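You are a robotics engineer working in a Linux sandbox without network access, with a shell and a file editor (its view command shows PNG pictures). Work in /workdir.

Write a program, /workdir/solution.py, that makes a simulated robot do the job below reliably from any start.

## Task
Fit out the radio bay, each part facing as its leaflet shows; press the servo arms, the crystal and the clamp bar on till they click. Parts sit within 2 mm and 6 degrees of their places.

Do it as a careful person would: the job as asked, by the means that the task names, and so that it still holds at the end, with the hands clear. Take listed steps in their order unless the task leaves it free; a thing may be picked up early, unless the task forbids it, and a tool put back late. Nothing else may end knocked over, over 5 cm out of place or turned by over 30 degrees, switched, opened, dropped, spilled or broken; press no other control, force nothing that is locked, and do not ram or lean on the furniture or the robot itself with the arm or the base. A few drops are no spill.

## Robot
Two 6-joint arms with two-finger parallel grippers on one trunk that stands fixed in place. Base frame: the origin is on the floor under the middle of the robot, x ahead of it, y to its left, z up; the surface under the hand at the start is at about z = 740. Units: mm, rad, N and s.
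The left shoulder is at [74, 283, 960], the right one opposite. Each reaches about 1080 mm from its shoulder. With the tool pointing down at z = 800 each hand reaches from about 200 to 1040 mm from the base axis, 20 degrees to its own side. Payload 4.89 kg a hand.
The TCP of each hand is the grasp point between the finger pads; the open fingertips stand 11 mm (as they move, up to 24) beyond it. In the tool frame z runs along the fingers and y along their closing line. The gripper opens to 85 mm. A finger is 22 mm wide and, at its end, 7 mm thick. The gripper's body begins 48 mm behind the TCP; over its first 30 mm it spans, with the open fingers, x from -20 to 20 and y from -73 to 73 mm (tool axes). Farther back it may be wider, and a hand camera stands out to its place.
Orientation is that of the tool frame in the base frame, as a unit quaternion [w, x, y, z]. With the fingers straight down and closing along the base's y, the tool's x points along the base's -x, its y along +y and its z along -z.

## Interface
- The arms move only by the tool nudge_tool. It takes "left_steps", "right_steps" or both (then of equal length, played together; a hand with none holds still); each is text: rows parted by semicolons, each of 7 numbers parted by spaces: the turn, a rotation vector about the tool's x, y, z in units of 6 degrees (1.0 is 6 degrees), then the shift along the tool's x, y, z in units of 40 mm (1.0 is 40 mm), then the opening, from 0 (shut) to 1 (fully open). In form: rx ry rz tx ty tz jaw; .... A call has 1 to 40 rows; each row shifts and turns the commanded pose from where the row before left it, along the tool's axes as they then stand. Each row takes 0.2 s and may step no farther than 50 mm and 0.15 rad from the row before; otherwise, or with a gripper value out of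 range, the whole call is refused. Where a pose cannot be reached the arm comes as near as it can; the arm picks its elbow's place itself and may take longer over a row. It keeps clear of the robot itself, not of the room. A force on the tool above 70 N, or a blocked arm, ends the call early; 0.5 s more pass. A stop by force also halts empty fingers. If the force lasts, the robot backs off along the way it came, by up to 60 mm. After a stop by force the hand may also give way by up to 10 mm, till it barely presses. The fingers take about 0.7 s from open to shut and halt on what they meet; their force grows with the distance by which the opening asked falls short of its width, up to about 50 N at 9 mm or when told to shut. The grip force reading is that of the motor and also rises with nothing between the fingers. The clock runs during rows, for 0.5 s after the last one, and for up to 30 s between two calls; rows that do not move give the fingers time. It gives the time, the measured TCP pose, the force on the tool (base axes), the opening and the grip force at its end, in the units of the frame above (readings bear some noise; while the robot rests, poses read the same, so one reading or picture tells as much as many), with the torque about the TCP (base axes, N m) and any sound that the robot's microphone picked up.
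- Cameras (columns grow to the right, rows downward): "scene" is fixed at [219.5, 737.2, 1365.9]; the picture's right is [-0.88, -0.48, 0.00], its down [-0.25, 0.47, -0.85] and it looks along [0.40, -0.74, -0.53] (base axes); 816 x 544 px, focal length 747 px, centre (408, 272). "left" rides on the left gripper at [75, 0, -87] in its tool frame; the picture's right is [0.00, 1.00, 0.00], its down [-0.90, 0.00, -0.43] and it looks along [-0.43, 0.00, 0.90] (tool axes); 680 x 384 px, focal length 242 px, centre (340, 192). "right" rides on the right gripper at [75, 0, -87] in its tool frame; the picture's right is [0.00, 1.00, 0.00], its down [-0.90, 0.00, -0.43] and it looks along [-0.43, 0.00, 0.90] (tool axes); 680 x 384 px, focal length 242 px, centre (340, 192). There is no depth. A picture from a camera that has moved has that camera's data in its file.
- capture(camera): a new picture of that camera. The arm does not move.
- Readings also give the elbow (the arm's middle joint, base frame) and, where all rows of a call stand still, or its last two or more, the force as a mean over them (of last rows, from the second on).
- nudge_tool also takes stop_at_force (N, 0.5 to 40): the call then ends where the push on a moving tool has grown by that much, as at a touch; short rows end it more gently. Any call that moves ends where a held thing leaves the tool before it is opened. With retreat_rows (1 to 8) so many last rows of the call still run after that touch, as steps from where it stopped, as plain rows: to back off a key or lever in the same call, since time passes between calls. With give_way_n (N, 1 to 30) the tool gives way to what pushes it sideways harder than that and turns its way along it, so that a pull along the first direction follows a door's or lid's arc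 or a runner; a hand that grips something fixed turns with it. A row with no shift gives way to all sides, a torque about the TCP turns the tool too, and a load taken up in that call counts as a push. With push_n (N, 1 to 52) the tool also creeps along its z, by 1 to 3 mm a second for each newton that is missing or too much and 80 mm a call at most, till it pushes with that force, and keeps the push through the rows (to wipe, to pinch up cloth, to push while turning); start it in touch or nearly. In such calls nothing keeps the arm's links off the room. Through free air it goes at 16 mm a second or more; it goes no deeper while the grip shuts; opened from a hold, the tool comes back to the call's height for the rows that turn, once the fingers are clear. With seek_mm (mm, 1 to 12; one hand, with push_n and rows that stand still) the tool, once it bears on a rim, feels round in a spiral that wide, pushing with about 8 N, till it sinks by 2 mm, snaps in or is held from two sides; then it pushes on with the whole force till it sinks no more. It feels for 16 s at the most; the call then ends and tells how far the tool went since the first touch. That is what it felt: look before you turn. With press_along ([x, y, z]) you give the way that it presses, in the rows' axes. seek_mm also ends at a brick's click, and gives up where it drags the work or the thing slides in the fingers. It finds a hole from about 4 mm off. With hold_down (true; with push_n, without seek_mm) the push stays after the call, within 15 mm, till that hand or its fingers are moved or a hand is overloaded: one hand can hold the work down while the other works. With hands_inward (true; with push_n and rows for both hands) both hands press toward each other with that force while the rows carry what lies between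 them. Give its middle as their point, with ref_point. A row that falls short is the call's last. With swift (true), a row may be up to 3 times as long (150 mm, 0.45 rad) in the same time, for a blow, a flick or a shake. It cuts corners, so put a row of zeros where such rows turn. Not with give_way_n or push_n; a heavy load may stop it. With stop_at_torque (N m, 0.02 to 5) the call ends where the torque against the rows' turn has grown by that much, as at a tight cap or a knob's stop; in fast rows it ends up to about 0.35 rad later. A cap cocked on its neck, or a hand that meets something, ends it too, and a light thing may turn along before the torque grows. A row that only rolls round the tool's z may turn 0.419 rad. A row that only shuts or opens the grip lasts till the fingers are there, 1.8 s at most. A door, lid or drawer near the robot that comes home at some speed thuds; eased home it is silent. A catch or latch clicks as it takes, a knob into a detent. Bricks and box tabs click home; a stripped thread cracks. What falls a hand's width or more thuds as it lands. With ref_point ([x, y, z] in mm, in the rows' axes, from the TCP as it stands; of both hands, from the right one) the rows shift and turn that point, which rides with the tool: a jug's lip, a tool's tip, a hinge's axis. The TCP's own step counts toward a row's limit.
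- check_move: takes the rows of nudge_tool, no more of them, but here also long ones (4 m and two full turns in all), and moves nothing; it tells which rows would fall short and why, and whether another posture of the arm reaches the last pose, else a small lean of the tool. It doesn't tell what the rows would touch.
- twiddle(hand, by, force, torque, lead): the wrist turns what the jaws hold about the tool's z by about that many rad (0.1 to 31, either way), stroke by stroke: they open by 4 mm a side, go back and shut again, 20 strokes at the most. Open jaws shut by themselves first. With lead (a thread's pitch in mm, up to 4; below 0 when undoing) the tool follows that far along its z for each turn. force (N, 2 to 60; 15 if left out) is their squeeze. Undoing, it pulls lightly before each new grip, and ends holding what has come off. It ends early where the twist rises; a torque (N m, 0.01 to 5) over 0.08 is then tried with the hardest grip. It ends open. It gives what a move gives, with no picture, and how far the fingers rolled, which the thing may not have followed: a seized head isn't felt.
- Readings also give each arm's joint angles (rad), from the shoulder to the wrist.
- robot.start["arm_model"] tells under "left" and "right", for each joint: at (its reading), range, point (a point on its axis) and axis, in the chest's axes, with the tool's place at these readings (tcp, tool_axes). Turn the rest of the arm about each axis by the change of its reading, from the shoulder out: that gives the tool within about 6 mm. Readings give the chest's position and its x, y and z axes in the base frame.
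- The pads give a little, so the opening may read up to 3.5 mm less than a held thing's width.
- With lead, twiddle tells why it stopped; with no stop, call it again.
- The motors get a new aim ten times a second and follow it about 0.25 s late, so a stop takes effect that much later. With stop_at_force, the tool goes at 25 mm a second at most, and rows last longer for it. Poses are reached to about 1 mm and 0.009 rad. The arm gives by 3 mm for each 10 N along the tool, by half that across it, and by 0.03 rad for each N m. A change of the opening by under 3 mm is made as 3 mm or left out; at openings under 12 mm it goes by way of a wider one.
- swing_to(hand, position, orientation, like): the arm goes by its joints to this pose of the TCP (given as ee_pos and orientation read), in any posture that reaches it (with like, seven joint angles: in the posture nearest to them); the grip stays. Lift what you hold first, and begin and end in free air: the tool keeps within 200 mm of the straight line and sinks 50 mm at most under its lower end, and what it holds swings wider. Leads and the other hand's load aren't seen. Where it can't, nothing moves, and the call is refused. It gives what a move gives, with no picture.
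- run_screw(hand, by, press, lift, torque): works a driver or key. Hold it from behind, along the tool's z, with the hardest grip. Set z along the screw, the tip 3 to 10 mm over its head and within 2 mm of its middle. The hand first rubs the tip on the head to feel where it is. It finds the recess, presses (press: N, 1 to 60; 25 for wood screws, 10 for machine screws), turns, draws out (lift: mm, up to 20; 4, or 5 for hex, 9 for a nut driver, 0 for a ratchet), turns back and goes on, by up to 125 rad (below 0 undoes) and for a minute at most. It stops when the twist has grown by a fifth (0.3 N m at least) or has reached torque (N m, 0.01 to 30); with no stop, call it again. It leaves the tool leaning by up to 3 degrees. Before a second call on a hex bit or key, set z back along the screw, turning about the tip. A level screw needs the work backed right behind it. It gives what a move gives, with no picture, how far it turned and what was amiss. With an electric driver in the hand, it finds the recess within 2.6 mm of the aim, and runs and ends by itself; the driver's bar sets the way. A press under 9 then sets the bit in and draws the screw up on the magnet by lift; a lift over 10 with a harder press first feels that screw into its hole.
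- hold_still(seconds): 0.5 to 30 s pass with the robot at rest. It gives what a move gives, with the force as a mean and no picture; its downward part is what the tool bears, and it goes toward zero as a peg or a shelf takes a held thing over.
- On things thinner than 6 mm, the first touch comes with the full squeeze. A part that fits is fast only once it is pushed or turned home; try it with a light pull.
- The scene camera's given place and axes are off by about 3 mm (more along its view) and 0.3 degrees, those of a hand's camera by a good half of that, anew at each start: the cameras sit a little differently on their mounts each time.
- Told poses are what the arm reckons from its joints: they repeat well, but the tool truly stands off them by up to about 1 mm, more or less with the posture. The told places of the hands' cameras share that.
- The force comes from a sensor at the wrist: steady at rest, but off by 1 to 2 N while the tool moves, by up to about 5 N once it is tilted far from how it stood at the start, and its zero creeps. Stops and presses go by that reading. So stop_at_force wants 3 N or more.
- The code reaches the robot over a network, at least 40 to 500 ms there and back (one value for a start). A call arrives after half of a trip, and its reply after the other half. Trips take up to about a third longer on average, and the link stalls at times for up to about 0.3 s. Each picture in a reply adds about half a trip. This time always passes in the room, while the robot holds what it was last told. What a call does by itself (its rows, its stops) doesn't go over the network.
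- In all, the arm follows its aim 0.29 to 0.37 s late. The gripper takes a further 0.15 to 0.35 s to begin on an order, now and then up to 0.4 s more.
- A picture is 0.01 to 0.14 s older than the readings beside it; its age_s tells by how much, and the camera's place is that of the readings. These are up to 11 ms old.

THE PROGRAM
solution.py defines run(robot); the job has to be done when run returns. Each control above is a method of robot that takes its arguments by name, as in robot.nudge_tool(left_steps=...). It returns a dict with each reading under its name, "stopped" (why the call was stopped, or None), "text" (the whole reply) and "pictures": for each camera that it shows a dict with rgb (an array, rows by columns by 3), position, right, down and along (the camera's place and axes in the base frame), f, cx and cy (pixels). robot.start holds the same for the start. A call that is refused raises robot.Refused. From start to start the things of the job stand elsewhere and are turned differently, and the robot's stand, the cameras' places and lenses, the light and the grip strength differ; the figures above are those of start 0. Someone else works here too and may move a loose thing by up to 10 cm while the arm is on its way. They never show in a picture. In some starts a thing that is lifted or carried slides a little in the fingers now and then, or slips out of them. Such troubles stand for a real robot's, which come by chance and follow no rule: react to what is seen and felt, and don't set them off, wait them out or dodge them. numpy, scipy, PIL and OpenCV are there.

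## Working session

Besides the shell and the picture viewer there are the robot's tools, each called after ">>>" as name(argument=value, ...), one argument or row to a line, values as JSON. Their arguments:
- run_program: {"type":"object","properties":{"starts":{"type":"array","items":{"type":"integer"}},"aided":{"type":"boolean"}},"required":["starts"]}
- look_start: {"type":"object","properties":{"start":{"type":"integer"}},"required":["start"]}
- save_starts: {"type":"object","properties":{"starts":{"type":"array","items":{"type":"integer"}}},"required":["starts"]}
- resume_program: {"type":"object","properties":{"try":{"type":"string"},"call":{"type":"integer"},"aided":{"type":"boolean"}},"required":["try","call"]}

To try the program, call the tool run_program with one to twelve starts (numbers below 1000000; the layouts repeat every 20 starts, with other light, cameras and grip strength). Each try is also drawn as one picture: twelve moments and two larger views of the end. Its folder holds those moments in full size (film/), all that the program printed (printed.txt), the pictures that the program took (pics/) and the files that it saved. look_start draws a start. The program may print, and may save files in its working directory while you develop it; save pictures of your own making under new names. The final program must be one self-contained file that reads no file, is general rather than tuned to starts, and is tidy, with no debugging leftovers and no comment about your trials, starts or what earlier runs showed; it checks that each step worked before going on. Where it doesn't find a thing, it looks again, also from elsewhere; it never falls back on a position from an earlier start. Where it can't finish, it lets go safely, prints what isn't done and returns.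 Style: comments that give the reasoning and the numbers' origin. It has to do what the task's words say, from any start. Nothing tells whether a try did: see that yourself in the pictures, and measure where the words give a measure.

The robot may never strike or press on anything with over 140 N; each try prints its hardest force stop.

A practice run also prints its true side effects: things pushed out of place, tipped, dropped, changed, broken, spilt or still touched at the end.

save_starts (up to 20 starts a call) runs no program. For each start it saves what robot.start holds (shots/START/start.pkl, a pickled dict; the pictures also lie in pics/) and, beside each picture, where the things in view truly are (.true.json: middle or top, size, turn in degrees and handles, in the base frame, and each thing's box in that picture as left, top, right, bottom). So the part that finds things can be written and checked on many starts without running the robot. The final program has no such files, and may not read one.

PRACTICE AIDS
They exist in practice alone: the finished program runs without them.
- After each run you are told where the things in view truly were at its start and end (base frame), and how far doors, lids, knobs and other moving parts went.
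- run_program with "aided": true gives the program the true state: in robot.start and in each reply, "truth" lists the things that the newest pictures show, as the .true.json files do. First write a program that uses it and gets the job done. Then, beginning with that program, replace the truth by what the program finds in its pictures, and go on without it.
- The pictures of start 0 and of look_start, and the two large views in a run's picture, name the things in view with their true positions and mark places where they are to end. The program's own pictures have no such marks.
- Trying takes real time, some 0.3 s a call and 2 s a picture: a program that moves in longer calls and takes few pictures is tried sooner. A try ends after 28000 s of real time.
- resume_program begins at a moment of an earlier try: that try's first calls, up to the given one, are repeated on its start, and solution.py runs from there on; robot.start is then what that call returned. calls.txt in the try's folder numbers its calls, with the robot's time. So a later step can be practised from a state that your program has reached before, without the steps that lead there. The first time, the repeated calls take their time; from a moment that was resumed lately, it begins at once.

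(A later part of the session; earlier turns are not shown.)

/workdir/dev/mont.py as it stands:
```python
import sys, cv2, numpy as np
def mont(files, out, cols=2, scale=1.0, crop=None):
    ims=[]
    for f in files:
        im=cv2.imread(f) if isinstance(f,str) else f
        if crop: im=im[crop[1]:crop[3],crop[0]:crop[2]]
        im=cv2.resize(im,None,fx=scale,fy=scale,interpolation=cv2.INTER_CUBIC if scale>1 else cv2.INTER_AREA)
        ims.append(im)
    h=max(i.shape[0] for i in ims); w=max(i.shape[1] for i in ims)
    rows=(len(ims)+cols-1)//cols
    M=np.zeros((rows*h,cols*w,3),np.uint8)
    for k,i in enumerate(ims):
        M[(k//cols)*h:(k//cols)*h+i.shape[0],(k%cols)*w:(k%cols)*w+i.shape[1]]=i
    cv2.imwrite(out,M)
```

View /workdir/dev/m1.png

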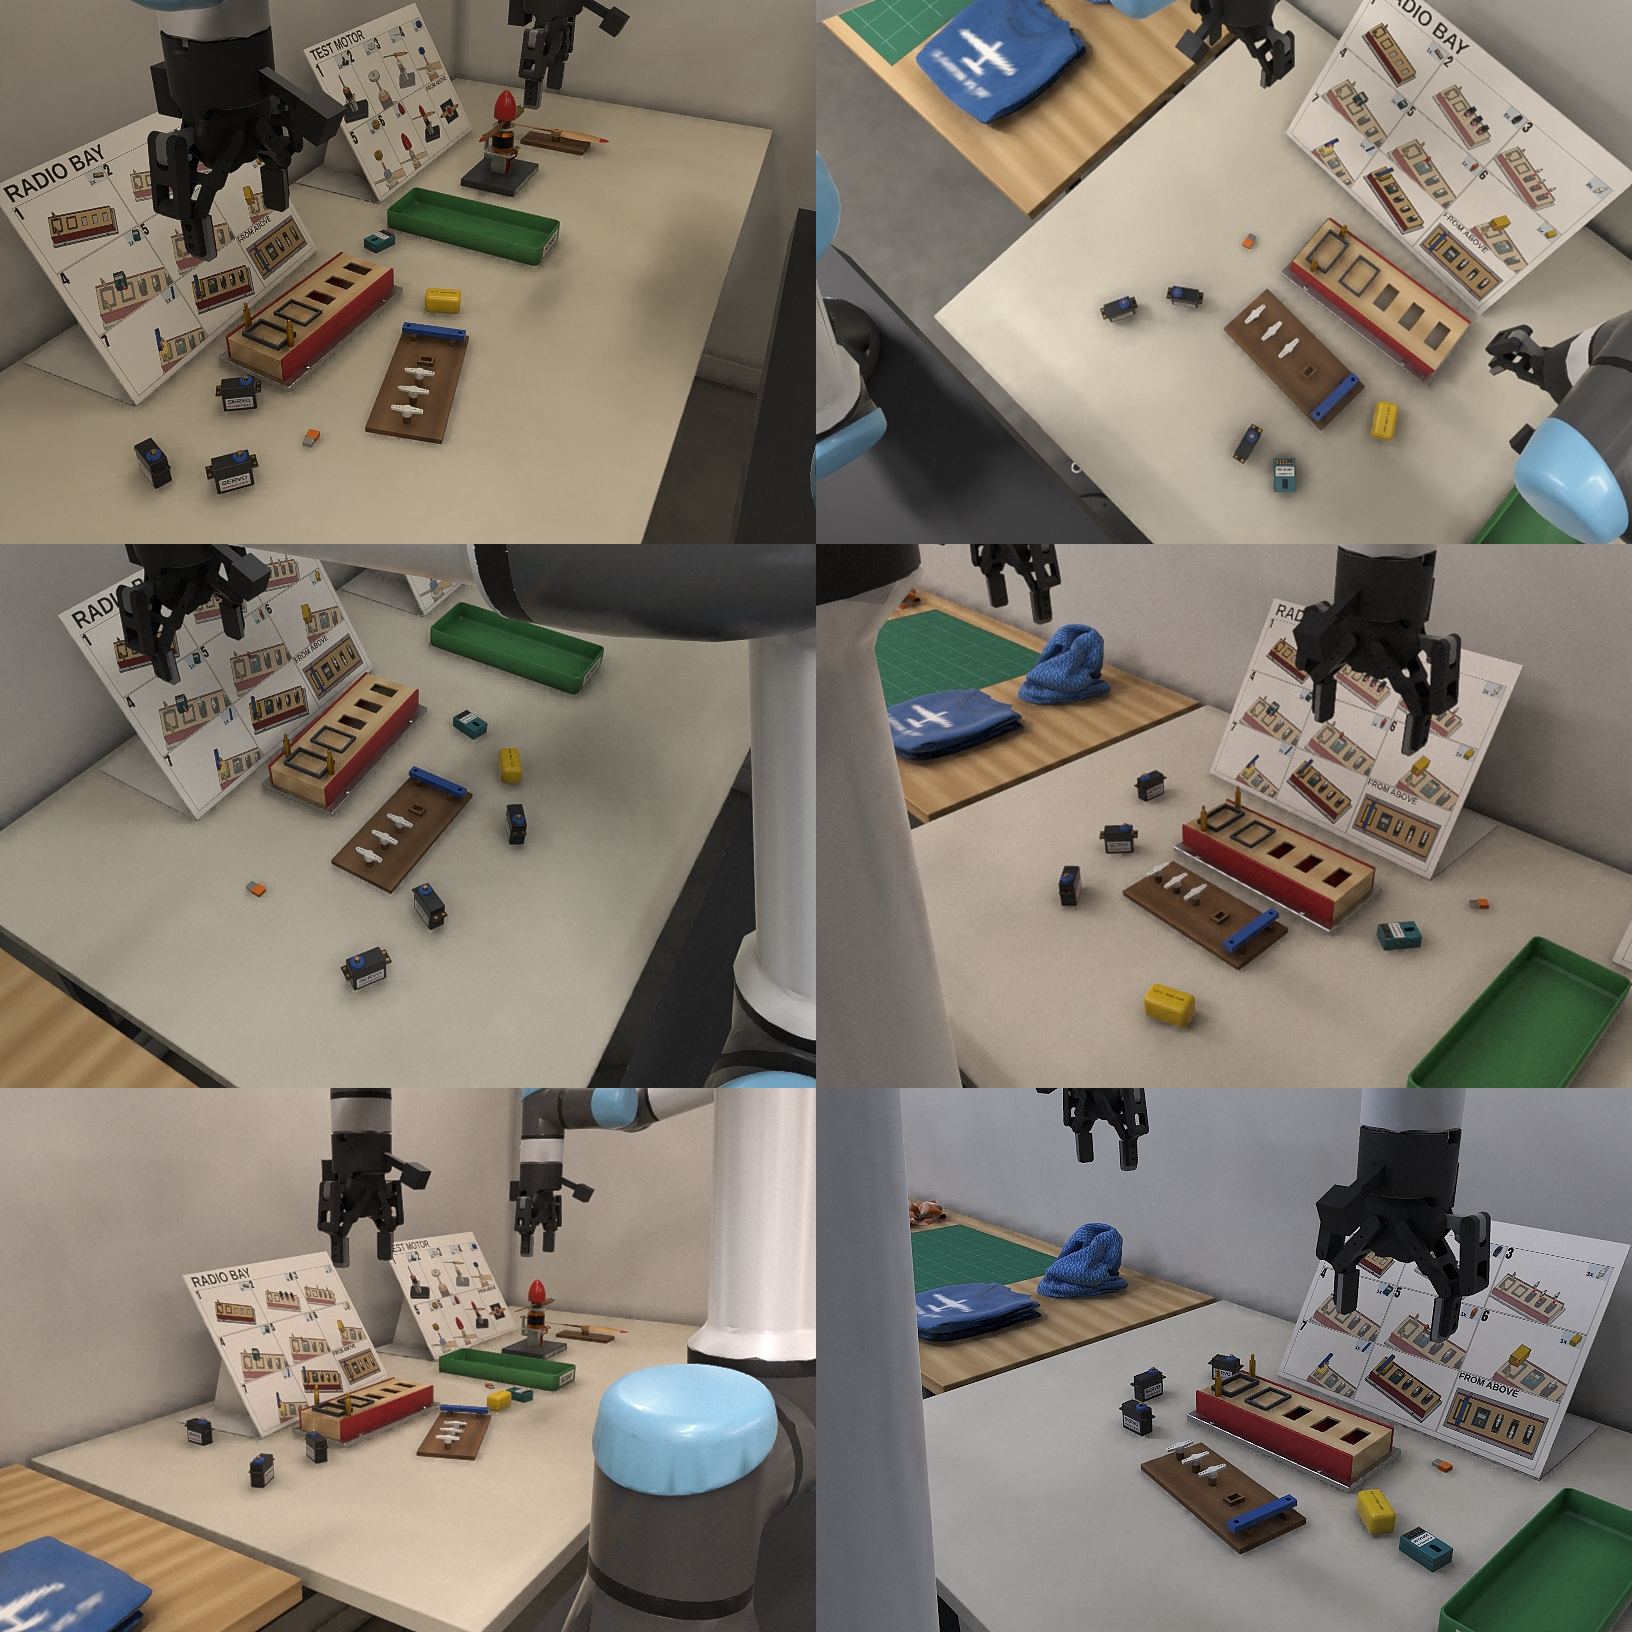

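View /workdir/dev/m2.png

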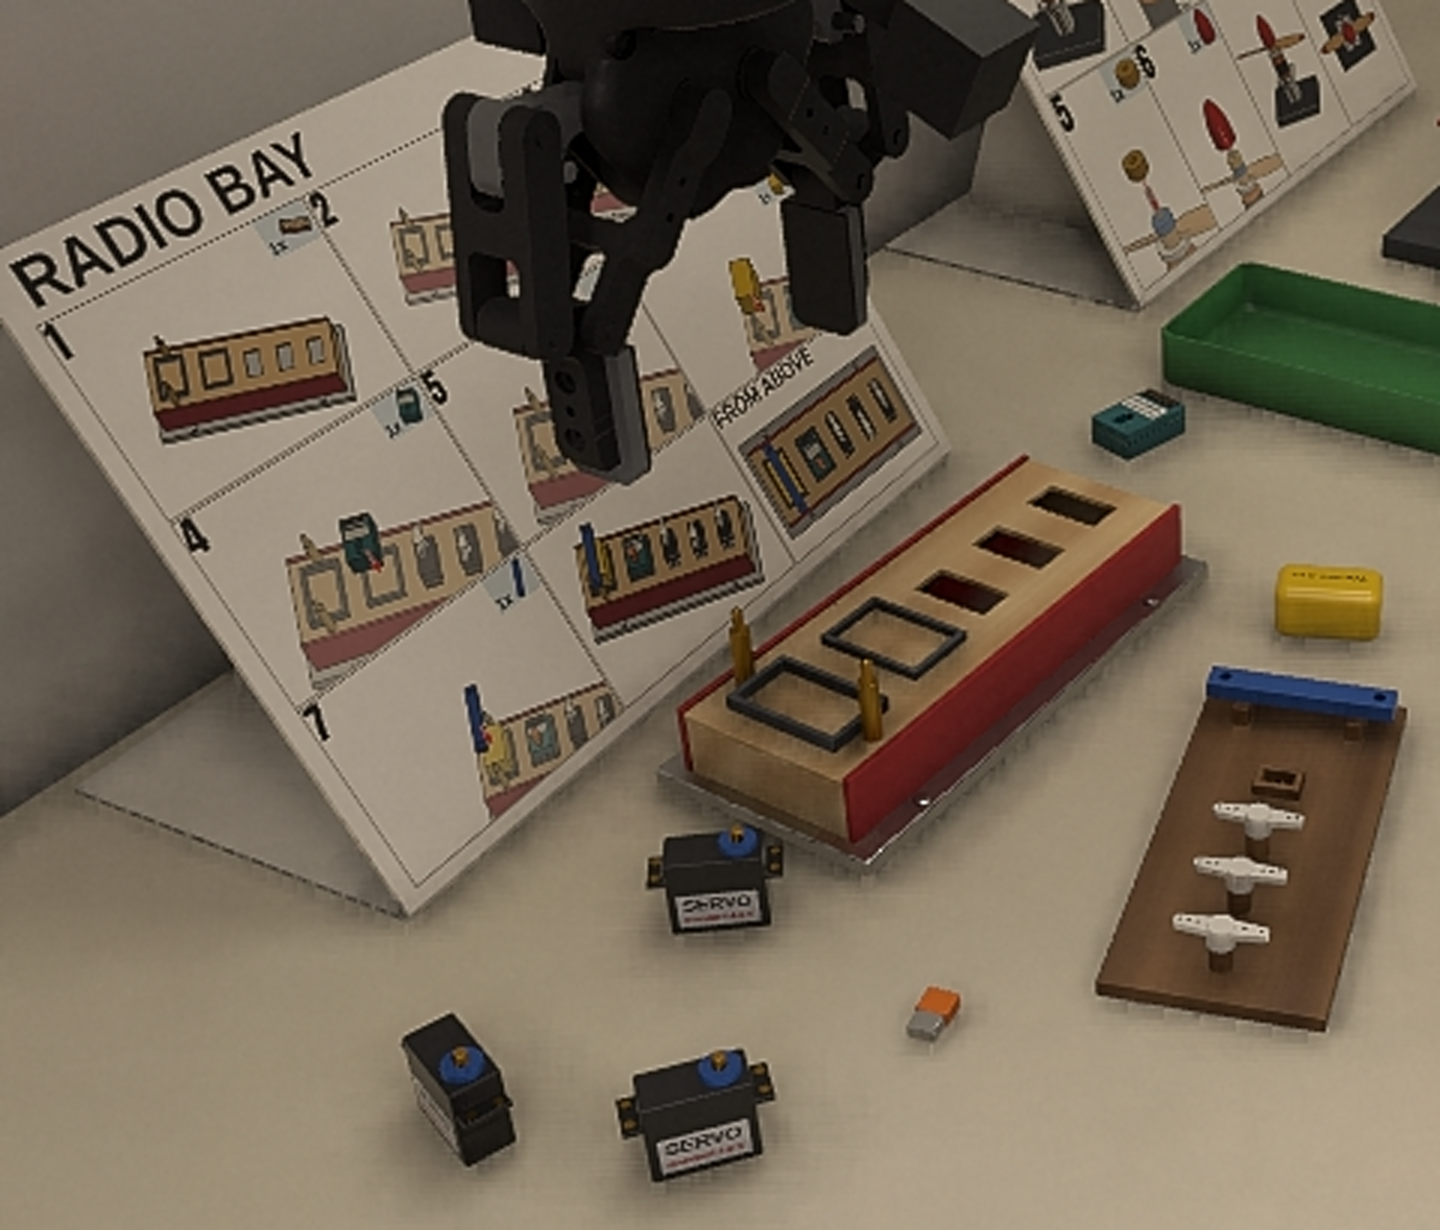

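```bash
cd /workdir; python3 -c "
import sys; sys.path.insert(0,'dev')
from mont import *
mont([f'shots/{i}/pics/000_scene.png' for i in range(6,12)],'dev/m1.png',2)
mont([f'shots/{i}/pics/000_scene.png' for i in range(12,20)],'dev/m2.png',2)
"
python3 -c "
import json,pickle
for i in range(20):
    T={}
    for c in ['scene','left','right']:
        for t in json.load(open(f'shots/{i}/pics/000_{c}.true.json'))['things']:
            T[(t['name'],tuple(t['centre']))]=t
    d=pickle.load(open(f'shots/{i}/start.pkl','rb'))
    print(i,d['left_ee_pos'],d['right_ee_pos'],d['chest position'],d['pictures']['left']['f'],d['pictures']['right']['f'],d['pictures']['scene']['f'],d['pictures']['scene']['position'])
    s=''
    for k,t in sorted(T.items()):
        if t['name'] in ('spinner cone','drive plate','broken propeller','servo arm','clamp bar'): continue
        s+=' %s(%d,%d,%d;%d,%d)'%(t['name'].split()[-1],*t['centre'],t['yaw'],t['tilt'])
    print('  ',s)
"
```

```text
0 [581.8, 339.1, 1088.4] [517.1, -216.0, 1042.2] [-0.2, -0.1, 960.1] 242.3 242.3 747.3 [ 219.5  737.2 1365.9]
    tray(650,-310,757;-90,0) bay(734,41,781;-94,0) receiver(768,-197,750;164,0) crystal(613,234,743;99,90) pack(594,-80,754;112,0) board(547,81,752;-75,0) servo(649,327,762;139,0) servo(723,224,762;127,0) servo(734,358,762;69,0)
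1 [698.8, 222.4, 1015.0] [603.0, -291.8, 1012.1] [-0.2, -0.1, 959.9] 242.3 242.3 688.3 [ 300.  -123.7 1753.6]
    tray(600,-460,757;-90,0) leaflet(866,-22,873;-94,0) bay(666,-92,781;-87,0) receiver(380,-162,750;-47,0) crystal(606,111,743;11,90) pack(532,-216,754;118,0) board(514,-61,752;-94,0) servo(375,-96,762;-78,0) servo(389,175,762;-116,0) servo(470,117,762;34,0)
2 [677.1, 240.4, 1052.9] [538.9, -153.8, 1067.9] [0.1, 0.1, 960.1] 242.3 242.3 747.3 [ 165.1  669.2 1468.6]
    tray(600,-360,757;-90,0) leaflet(874,19,873;-90,0) bay(695,-6,781;-87,0) receiver(566,-142,750;-107,0) crystal(635,277,743;-2,90) pack(469,-85,754;-146,0) board(536,90,752;-90,0) servo(409,19,762;36,0) servo(434,195,762;-119,0) servo(448,306,762;-32,0)
3 [482.9, 284.3, 1090.5] [531.6, -177.5, 1071.1] [-0.1, 0.0, 960.0] 242.3 242.3 747.3 [  13.3 -497.2 1357.3]
    tray(600,-360,757;-90,0) bay(657,22,781;-88,0) receiver(654,-179,750;51,0) crystal(783,-217,743;135,90) pack(383,-66,754;-160,0) board(527,29,752;-89,0) servo(432,176,762;133,0) servo(544,213,762;-133,0) servo(675,294,762;88,0)
4 [531.8, 176.3, 1068.4] [517.9, -316.6, 1035.3] [0.2, 0.0, 959.9] 242.3 242.3 747.3 [ -67.6  941.5 1175.9]
    tray(650,-460,757;-90,0) bay(713,-64,781;-92,0) receiver(550,-328,750;78,0) crystal(635,-364,743;141,90) pack(556,-255,754;-1,0) board(543,-80,752;-69,0) servo(669,128,762;-116,0) servo(673,240,762;23,0) servo(876,182,762;89,0)
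5 [620.1, 330.2, 1087.1] [534.7, -166.8, 1022.1] [0.1, 0.1, 959.9] 242.3 242.3 747.3 [  23.9 -472.6 1237. ]
    tray(650,-310,757;-90,0) bay(702,72,781;-88,0) receiver(611,-187,750;-10,0) crystal(778,-112,743;83,90) pack(623,-118,754;144,0) board(539,43,752;-99,0) servo(573,233,762;-178,0) servo(649,299,762;-91,0) servo(771,259,762;-162,0)
6 [523.4, 420.3, 990.8] [602.0, -174.8, 1001.2] [-0.1, -0.1, 960.0] 242.3 242.3 690.0 [ 288.2  117.  1691.9]
    tray(650,-260,757;-90,0) bay(731,123,781;-78,0) receiver(672,-120,750;-35,0) crystal(645,456,743;-14,90) pack(433,11,754;-41,0) board(570,159,752;-87,0) servo(529,375,762;-114,0) servo(557,24,762;-96,0) servo(662,316,762;-65,0)
7 [518.4, 213.5, 1092.0] [523.1, -202.9, 1072.5] [-0.2, -0.0, 959.8] 242.3 242.3 747.3 [ 188.1  938.7 1482.9]
    tray(700,-360,757;-90,0) bay(770,20,781;-90,0) receiver(608,-150,750;-75,0) crystal(688,49,743;152,90) pack(483,-7,754;68,0) board(610,22,752;-90,0) servo(508,219,762;-91,0) servo(826,256,762;143,0) servo(860,97,762;7,0)
8 [672.2, 156.5, 1014.9] [600.2, -416.2, 989.0] [-0.0, -0.1, 960.0] 242.3 242.3 740.0 [ 161.3  603.  1347.1]
    tray(650,-460,757;-90,0) bay(715,-69,781;-83,0) receiver(743,-264,750;173,0) crystal(663,101,743;115,90) pack(784,-348,754;-22,0) board(531,-155,752;-75,0) servo(408,-29,762;-101,0) servo(639,265,762;-94,0) servo(738,121,762;-122,0)
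9 [542.1, 366.9, 1056.5] [559.5, -37.5, 1004.8] [-0.0, -0.0, 959.8] 242.3 242.3 747.3 [-380.8 1773.9 2116.7]
    tray(600,-260,757;-90,0) leaflet(886,127,873;-88,0) bay(690,102,781;-89,0) receiver(569,8,750;72,0) crystal(586,209,748;-6,70) pack(388,-2,754;159,0) board(529,189,752;-96,0) servo(419,134,762;-5,0) servo(420,355,762;138,0) servo(575,474,762;8,0)
10 [509.1, 235.1, 1095.6] [536.5, -162.6, 1067.4] [-0.0, 0.0, 960.1] 242.3 242.3 747.3 [ 188.  -700.6 1348. ]
    tray(650,-410,757;-90,0) bay(694,22,781;86,0) receiver(535,-218,750;-169,0) crystal(782,-165,743;-110,90) pack(725,-302,754;38,0) board(551,11,752;-84,0) servo(474,192,762;-160,0) servo(666,216,762;-43,0) servo(739,240,762;-24,0)
11 [628.6, 268.9, 1056.4] [509.0, -234.1, 1066.5] [0.1, 0.0, 960.1] 242.3 242.3 747.3 [ -91.8 -727.9 1550.5]
    tray(700,-460,757;-90,0) bay(788,19,781;-92,0) receiver(708,-209,750;75,0) crystal(683,-2,743;-81,90) pack(639,-318,754;-119,0) board(568,-34,752;-109,0) servo(508,127,762;-59,0) servo(651,215,762;5,0) servo(733,255,762;-166,0)
12 [644.3, 362.5, 1002.3] [662.3, -345.2, 1078.2] [-0.1, -0.1, 960.0] 242.3 242.3 747.3 [ 115.9 -651.8 1341.6]
    tray(600,-360,757;-90,0) stand(640,-590,818;-90,0) bay(647,-104,781;-93,0) receiver(440,-218,750;-148,0) crystal(504,138,751;-101,90) pack(501,-86,754;-39,0) servo(556,220,762;83,0) servo(571,137,762;-97,0) servo(637,231,762;-100,0)
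13 [622.8, 207.8, 1065.5] [621.4, -349.5, 1084.6] [0.1, -0.1, 960.1] 242.3 242.3 710.8 [ 170.5  579.8 1343.4]
    tray(600,-410,757;-90,0) leaflet(884,-30,873;-90,0) bay(691,-54,781;-95,0) receiver(650,-257,750;135,0) crystal(545,-289,743;-177,90) pack(444,-296,754;4,0) servo(545,187,762;126,0) servo(648,239,762;175,0) servo(832,221,762;69,0)
14 [675.4, 419.8, 1041.5] [536.5, -160.2, 1089.6] [0.0, -0.2, 959.9] 242.3 242.3 725.5 [ 266.3 -538.7 1351.8]
    tray(600,-310,757;-90,0) bay(692,70,781;-96,0) receiver(495,-54,750;-118,0) crystal(583,-77,743;20,90) pack(660,-150,754;30,0) board(508,118,752;-93,0) servo(617,260,762;-8,0) servo(657,352,762;-152,0) servo(757,312,762;-23,0)
15 [701.1, 303.4, 1038.4] [660.4, -225.7, 1068.6] [-0.0, 0.1, 960.0] 242.3 242.3 747.3 [ 211.  -363.5 1635.7]
    tray(600,-360,757;-90,0) leaflet(888,-111,873;-89,0) bay(657,48,781;-91,0) receiver(620,-222,750;-53,0) crystal(720,-212,743;-21,90) pack(380,58,754;161,0) board(507,-13,752;-91,0) servo(419,289,762;-62,0) servo(574,313,762;-103,0) servo(692,226,762;87,0)
16 [512.5, 226.8, 1061.2] [570.8, -248.3, 1067.5] [0.2, 0.0, 960.1] 242.3 242.3 747.3 [ 122.5 -357.9 1553. ]
    tray(600,-360,757;-90,0) bay(659,-33,781;93,0) receiver(677,-220,750;160,0) crystal(630,159,743;-58,90) pack(376,-48,754;-164,0) board(495,5,752;-83,0) servo(516,346,762;-67,0) servo(583,228,762;-64,0) servo(654,218,762;4,0)
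17 [580.2, 245.7, 1070.6] [544.7, -131.8, 1071.9] [-0.1, -0.1, 959.9] 242.3 242.3 747.3 [  68.8  866.3 1593. ]
    tray(650,-310,757;-90,0) bay(729,111,781;-84,0) receiver(663,-200,750;172,0) crystal(619,31,743;162,90) pack(782,-106,754;170,0) board(518,27,752;-97,0) servo(489,191,762;-76,0) servo(606,220,762;-22,0) servo(739,319,762;88,0)
18 [545.5, 342.1, 1091.5] [587.2, -231.8, 1097.3] [0.0, 0.0, 959.9] 242.3 242.3 747.3 [ -13.4  585.4 1440.7]
    tray(600,-310,757;-90,0) bay(705,107,781;-90,0) receiver(679,-174,750;90,0) crystal(611,19,743;9,90) pack(627,-105,754;-122,0) board(510,72,752;-90,0) servo(391,121,762;-19,0) servo(526,225,762;153,0) servo(541,332,762;84,0)
19 [649.7, 219.4, 1040.9] [511.3, -329.8, 1041.2] [-0.1, 0.0, 960.1] 242.3 242.3 619.6 [ 254.3  376.9 1582.7]
    tray(600,-460,757;-90,0) bay(678,-94,781;-95,0) receiver(366,-193,750;-102,0) crystal(517,94,743;-67,90) pack(486,-248,754;-73,0) board(509,-94,752;-88,0) servo(549,226,762;-153,0) servo(656,148,762;157,0) servo(746,212,762;-162,0)
```

View /workdir/dev/m1.png

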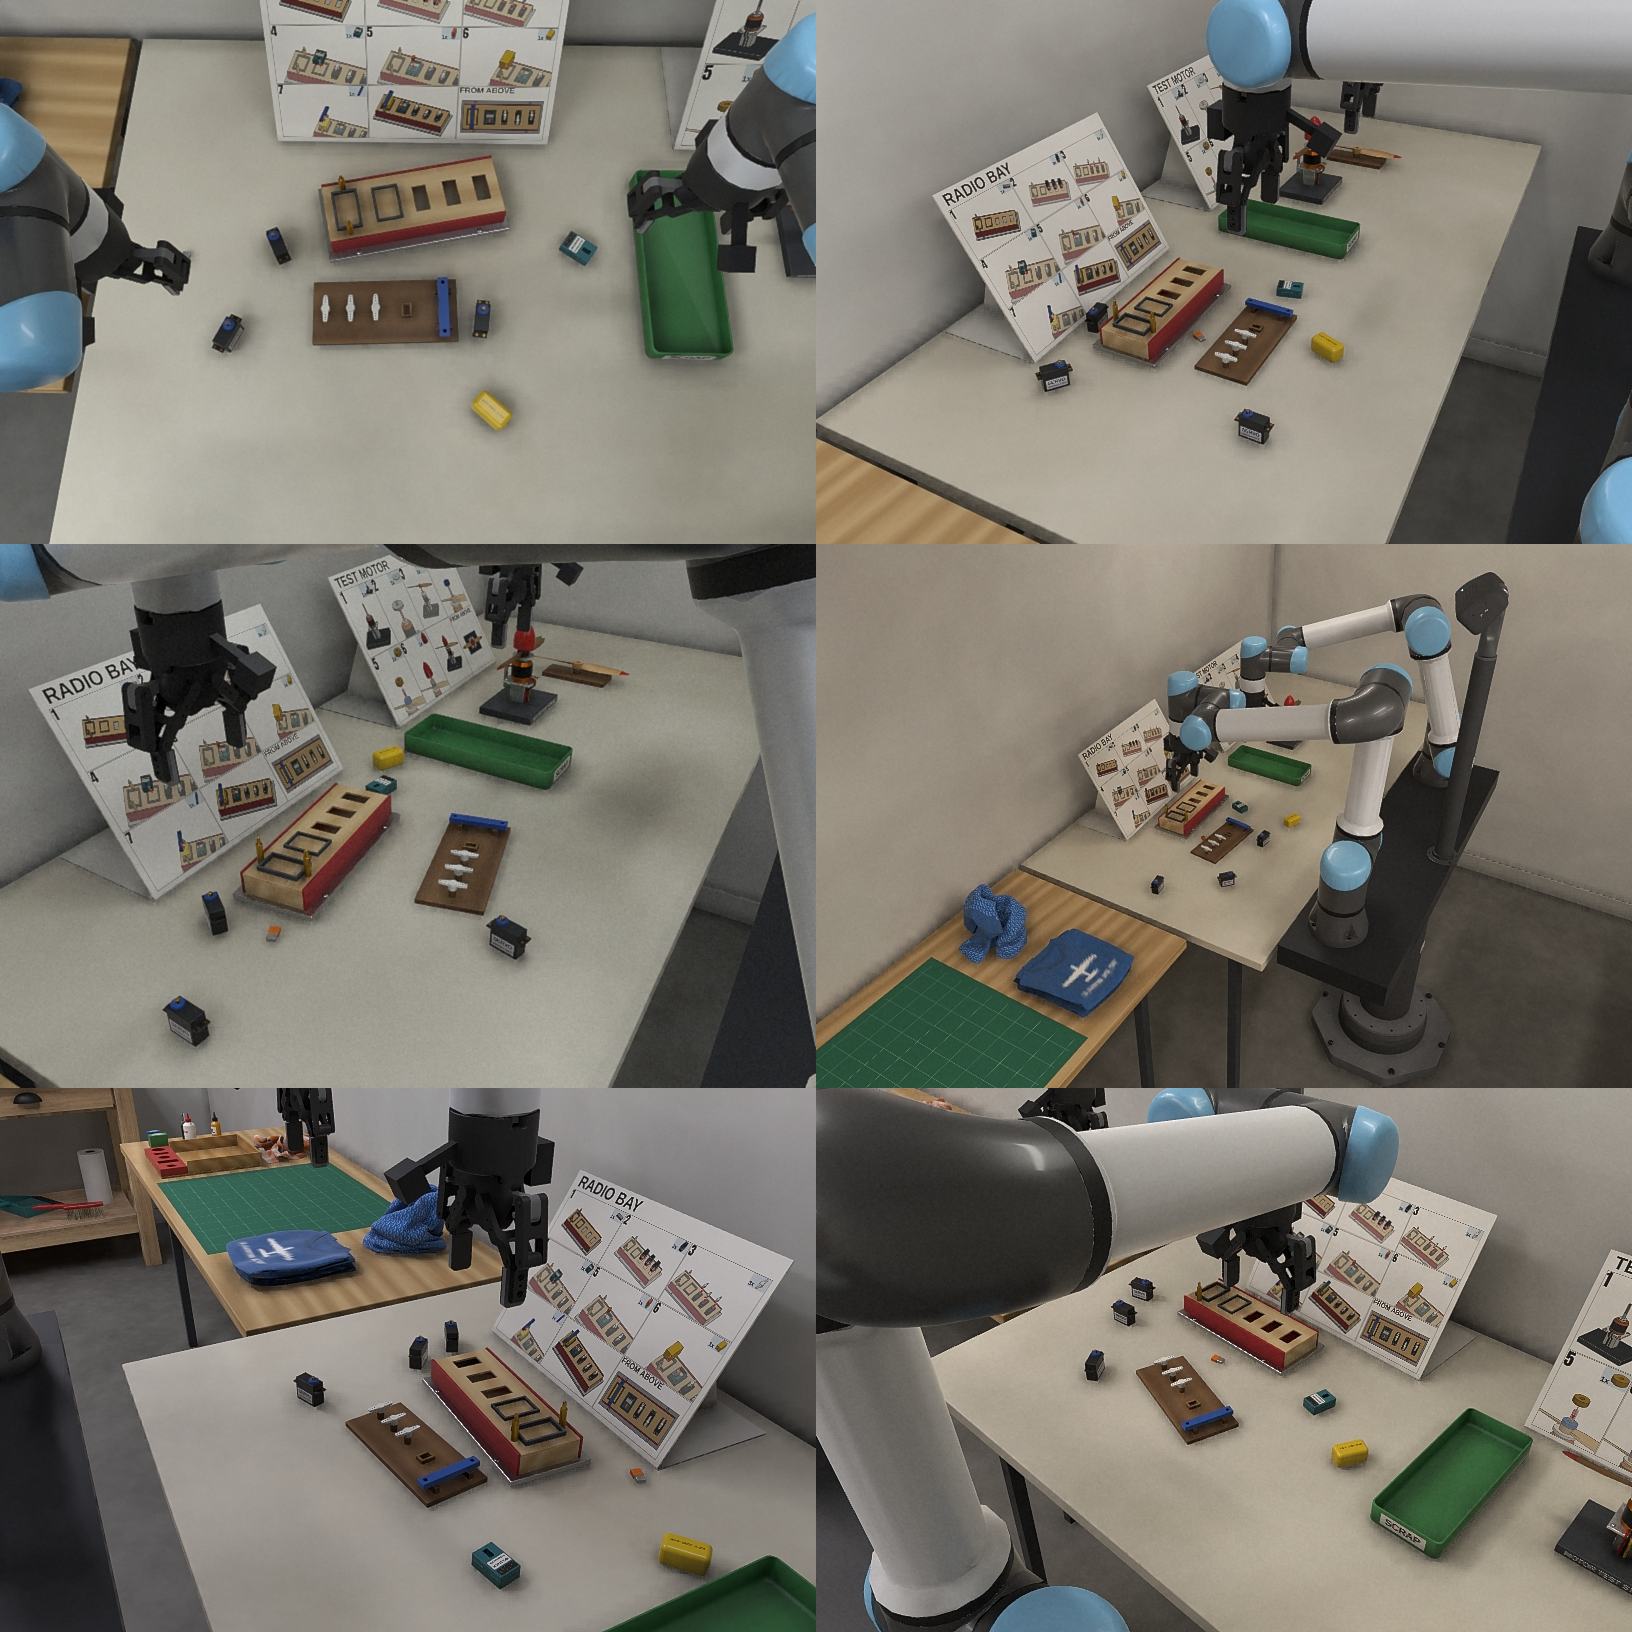

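View /workdir/dev/m2.png

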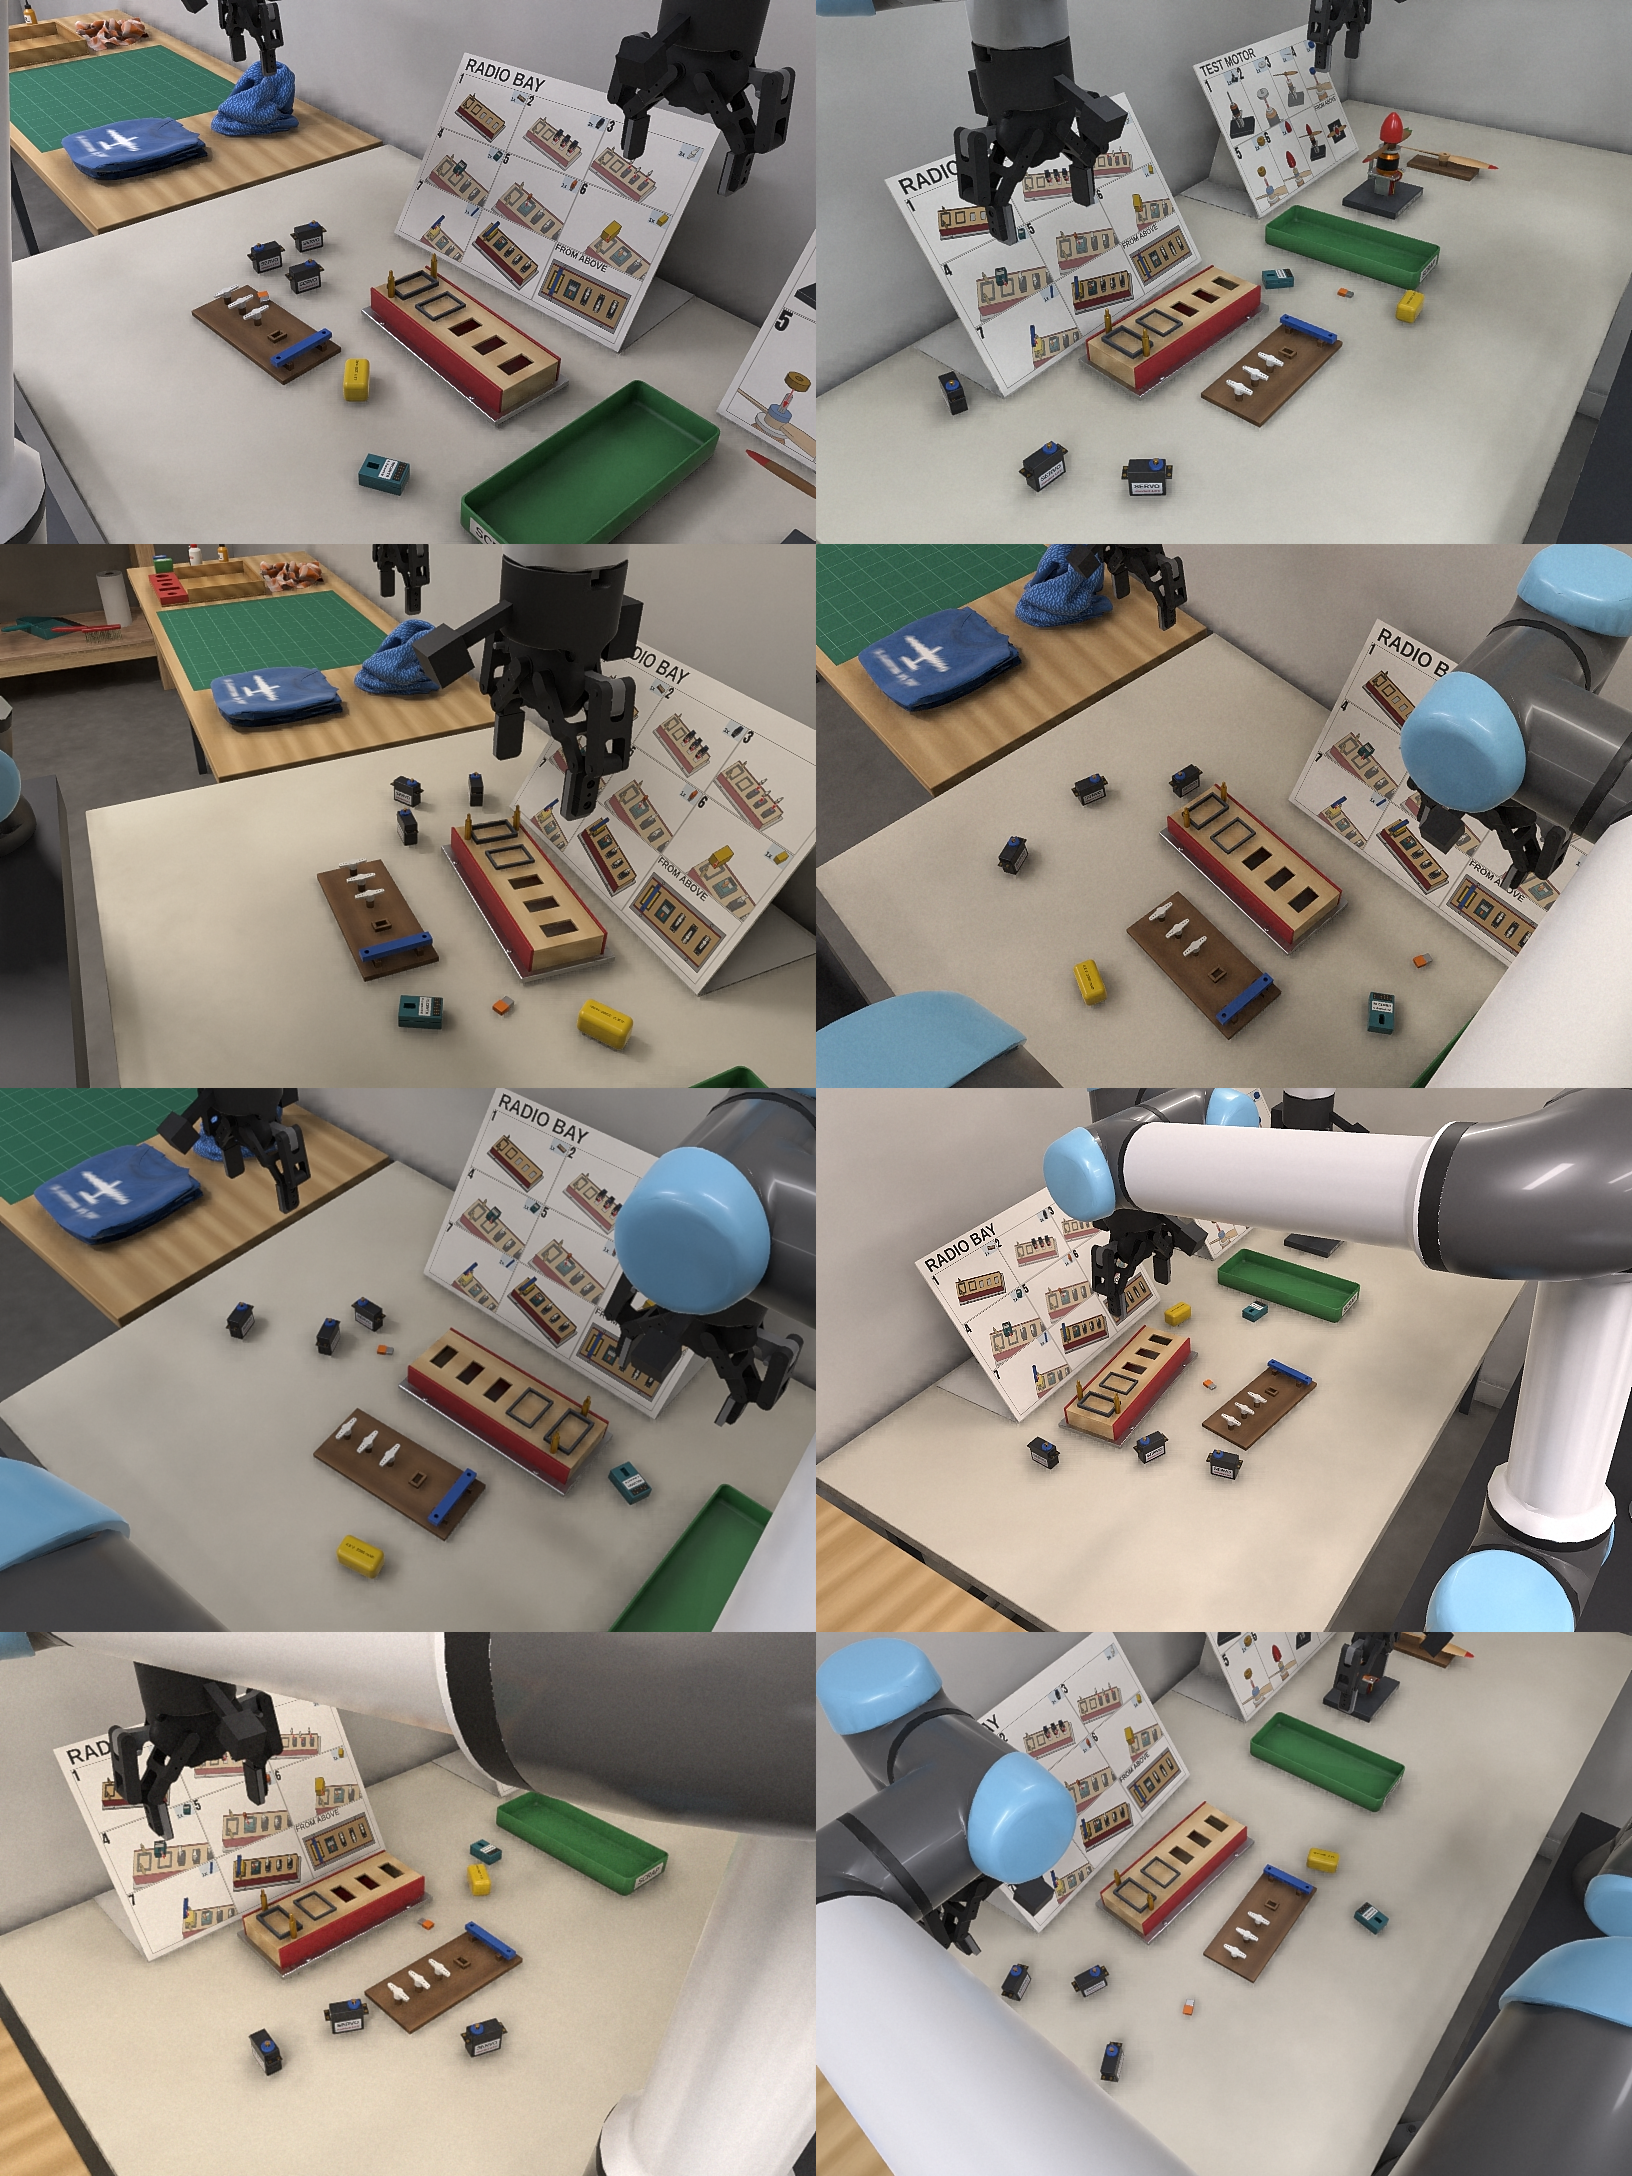

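```bash
cd /workdir; cat > solution.py <<'E'
import numpy as np, pickle, time
from scipy.spatial.transform import Rotation as Rot

def R_of(q): return Rot.from_quat([q[1],q[2],q[3],q[0]]).as_matrix()
def Rz(a): return Rot.from_rotvec([0,0,np.radians(a)]).as_matrix()
def Ry(a): return Rot.from_rotvec([0,np.radians(a),0]).as_matrix()
DOWN=np.diag([-1.,1,-1])
class Arm:
    def __init__(s,robot,side):
        s.r=robot; s.side=side; s.take(robot.start); s.jaw=1.0
    def take(s,o):
        s.p=np.array(o[s.side+'_ee_pos']); s.R=R_of(o[s.side+'_orientation']); s.o=o
    def go(s,p,R,jaw=None,**kw):
        if jaw is not None: s.jaw=jaw
        p=np.array(p,float)
        rv=Rot.from_matrix(s.R.T@R).as_rotvec()
        n=int(max(1,np.ceil(np.linalg.norm(p-s.p)/40),np.ceil(np.linalg.norm(rv)/0.14)))
        rows=[];Rc=s.R
        for i in range(n):
            t=Rc.T@(p-s.p)/n
            rows.append(' '.join('%.5f'%v for v in [*(rv/n/np.radians(6)),*(t/40),s.jaw]))
            Rc=Rc@Rot.from_rotvec(rv/n).as_matrix()
        t0=time.time()
        o=s.r.nudge_tool(**{s.side+'_steps':';'.join(rows)},**kw)
        s.take(o)
        print('go',p,'n',n,'err',np.round(s.p-p,2),np.round(Rot.from_matrix(s.R@R.T).as_rotvec(),4),o['stopped'],list(o['pictures']),'t',o['t'],'real %.1f'%(time.time()-t0))
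        return o

def run(robot):
    L=Arm(robot,'left'); Rr=Arm(robot,'right')
    print([k for k in robot.start])
    T={}
    for t in robot.start['truth']: T.setdefault(t['name'],[]).append(t)
    o=Rr.go([500,-350,1050],DOWN); print(o['text'])
    c=np.array(T['leaflet'][0]['centre'])
    # leaflet close-ups
    n=np.array([-0.81,0,0.59]); up=np.array([0.59,0,0.81])
    R=Ry(-25)@DOWN
    for a,b in [(0,0),(130,70),(0,70),(-130,70),(-130,-10),(0,-10),(130,-10),(130,-80),(0,-80),(-130,-80)]:
        tgt=c+np.array([0,a,0])+up*b
        d=260 if (a,b)==(0,0) else 165
        al=R@np.array([-0.43,0,0.9]); cam=tgt-al*d+up*(-15)
        p=cam-R@np.array([75,0,-87])
        o=L.go(p,R)
        if 'left' not in o['pictures']: robot.capture(camera='left')
    print(o['text'])
    o=robot.capture(camera='scene'); print(o['text'])
E
```

```text
(no output)
```

>>> run_program(
  starts=[2],
  aided=true,
)

```text
start 2: the program ran to its end; ended at 22 s after 22 calls; force stops 0; side effects: none; picture: runs/002_start2/film.png
truly, at the start (base frame, mm): radio bay middle [695.0, -6.0, 781.0], turned -87.0 degrees; standard servo middle [434.0, 195.0, 762.0], turned -119.0 degrees; standard servo middle [409.0, 19.0, 762.0], turned 36.0 degrees; standard servo middle [448.0, 306.0, 762.0], turned -32.0 degrees; radio receiver middle [566.0, -142.0, 750.0], turned -107.0 degrees; receiver pack middle [469.0, -85.0, 754.0], turned -146.0 degrees; servo arm middle [536.0, 172.0, 765.0], turned -90.0 degrees; servo arm middle [536.0, 137.0, 765.0], turned -90.0 degrees; servo arm middle [536.0, 102.0, 765.0], turned -90.0 degrees; receiver crystal middle [635.0, 277.0, 743.0], turned -2.0 degrees; clamp bar middle [535.0, 7.0, 762.0], turned -90.0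 degrees; leaflet middle [874.0, 19.0, 873.0], turned -90.0 degrees; small parts board middle [536.0, 90.0, 752.0], turned -90.0 degrees; green scrap tray middle [600.0, -360.0, 757.0], turned -90.0 degrees
truly, at the end (base frame, mm): radio bay middle [695.0, -6.0, 781.0], turned -87.0 degrees; standard servo middle [434.0, 195.0, 762.0], turned -119.0 degrees; standard servo middle [409.0, 19.0, 762.0], turned 36.0 degrees; standard servo middle [448.0, 306.0, 762.0], turned -32.0 degrees; radio receiver middle [566.0, -142.0, 750.0], turned -107.0 degrees; receiver pack middle [469.0, -85.0, 754.0], turned -146.0 degrees; servo arm middle [536.0, 172.0, 765.0], turned -90.0 degrees; servo arm middle [536.0, 137.0, 765.0], turned -90.0 degrees; servo arm middle [536.0, 102.0, 765.0], turned -90.0 degrees; receiver crystal middle [635.0, 277.0, 743.0], turned -2.0 degrees; clamp bar middle [535.0, 7.0, 762.0], turned -90.0 degrees; leaflet middle [874.0, 19.0, 873.0], turned -90.0 degrees; green scrap tray middle [600.0, -360.0, 757.0], turned -90.0 degrees; spinner cone middle [640.0, -590.0, 894.0], turned -90.0 degrees; broken propeller middle [640.0, -583.0, 859.0], turned -90.0 degrees; drive plate middle [640.0, -590.0, 850.0], turned -90.0 degrees
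, 403.2, 1360.1]
right_ee_pos: [499.9, -350.3, 1050.3]
right_orientation: [0.001, 0.0, 1.0, 0.002]
right_wrist_force: [-0.2, 0.5, -0.4]
right_torque: [-0.08, 0.0, -0.01]
right_finger_gap: 85.2
right_grasp_force: 0.1
right_joint angles: [-0.15, -0.136, 0.0, 1.936, 1.799, 1.567, -0.15]
right_elbow: [3.8, -404.0, 1381.0]
right joints allow a turn about the tool's z of: [3.142, -2.793]
chest position: [0.1, 0.1, 960.1]
chest axes: [[1.0, -0.0001, 0.0], [0.0001, 1.0, 0.0], [0.0, 0.0, 1.0]]
go [769.67298896  19.         978.52489266] n 7 err [-0.07  0.5  -0.42] [0.0035 0.0031 0.0028] None [] t 4.2 real 1.3
go [884.12952344 149.         974.99953286] n 5 err [ 0.17 -0.2   0.2 ] [-0.0085 -0.0012 -0.008 ] None [] t 6.3 real 1.1
go [884.12952344  19.         974.99953286] n 4 err [-0.03 -0.9  -0.9 ] [ 0.0054 -0.0012  0.0033] None [] t 8.2 real 1.0
go [ 884.12952344 -111.          974.99953286] n 4 err [-0.13  0.4  -0.4 ] [-0.0009 -0.0032  0.0039] None [] t 10.3 real 1.1
go [ 836.92952344 -111.          910.19953286] n 2 err [0.47 0.   1.3 ] [ 0.0009 -0.0051 -0.0039] None [] t 11.8 real 0.7
go [836.92952344  19.         910.19953286] n 4 err [-0.23  0.5  -0.1 ] [-0.0009  0.0051  0.0039] None [] t 13.7 real 0.9
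go [836.92952344 149.         910.19953286] n 4 err [ 0.37  0.   -0.2 ] [-0.0022  0.0031 -0.0087] None [] t 15.6 real 0.9
go [795.62952344 149.         853.49953286] n 2 err [ 0.27 -0.5   0.  ] [-0.0009  0.0031  0.0039] None [] t 17.1 real 0.7
go [795.62952344  19.         853.49953286] n 4 err [ 0.47 -0.2  -0.4 ] [ 0.0069 -0.0012  0.0056] None [] t 19.0 real 1.0
go [ 795.62952344 -111.          853.49953286] n 4 err [-0.53  0.3   0.1 ] [ 0.0009 -0.0032 -0.0039] None [] t 20.9 real 1.0
t: 20.9
left_ee_pos: [795.1, -110.7, 853.6]
left_orientation: [0.218, 0.002, 0.976, 0.0]
left_wrist_force: [-0.3, 0.5, -0.3]
left_torque: [-0.1, -0.05, -0.04]
left_finger_gap: 85.2
left_grasp_force: 0.0
left_joint angles: [0.536, 1.009, 0.0, 0.956, 2.351, 1.789, 0.489]
left_elbow: [366.0, 229.8, 1186.0]
right_ee_pos: [499.7, -350.3, 1049.9]
right_orientation: [0.0, 0.0, 1.0, 0.0]
right_wrist_force: [-0.5, 0.0, 0.2]
right_torque: [-0.01, -0.06, -0.02]
right_finger_gap: 85.2
right_grasp_force: 0.0
right_joint angles: [-0.148, -0.134, 0.0, 1.936, 1.801, 1.571, -0.148]
right_elbow: [4.9, -404.9, 1381.1]
left joints allow a turn about the tool's z of: [3.491, -2.443]
chest position: [0.1, -0.0, 960.1]
chest axes: [[1.0, -0.0001, 0.0], [0.0001, 1.0, 0.0001], [0.0, -0.0001, 1.0]]
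taken
```

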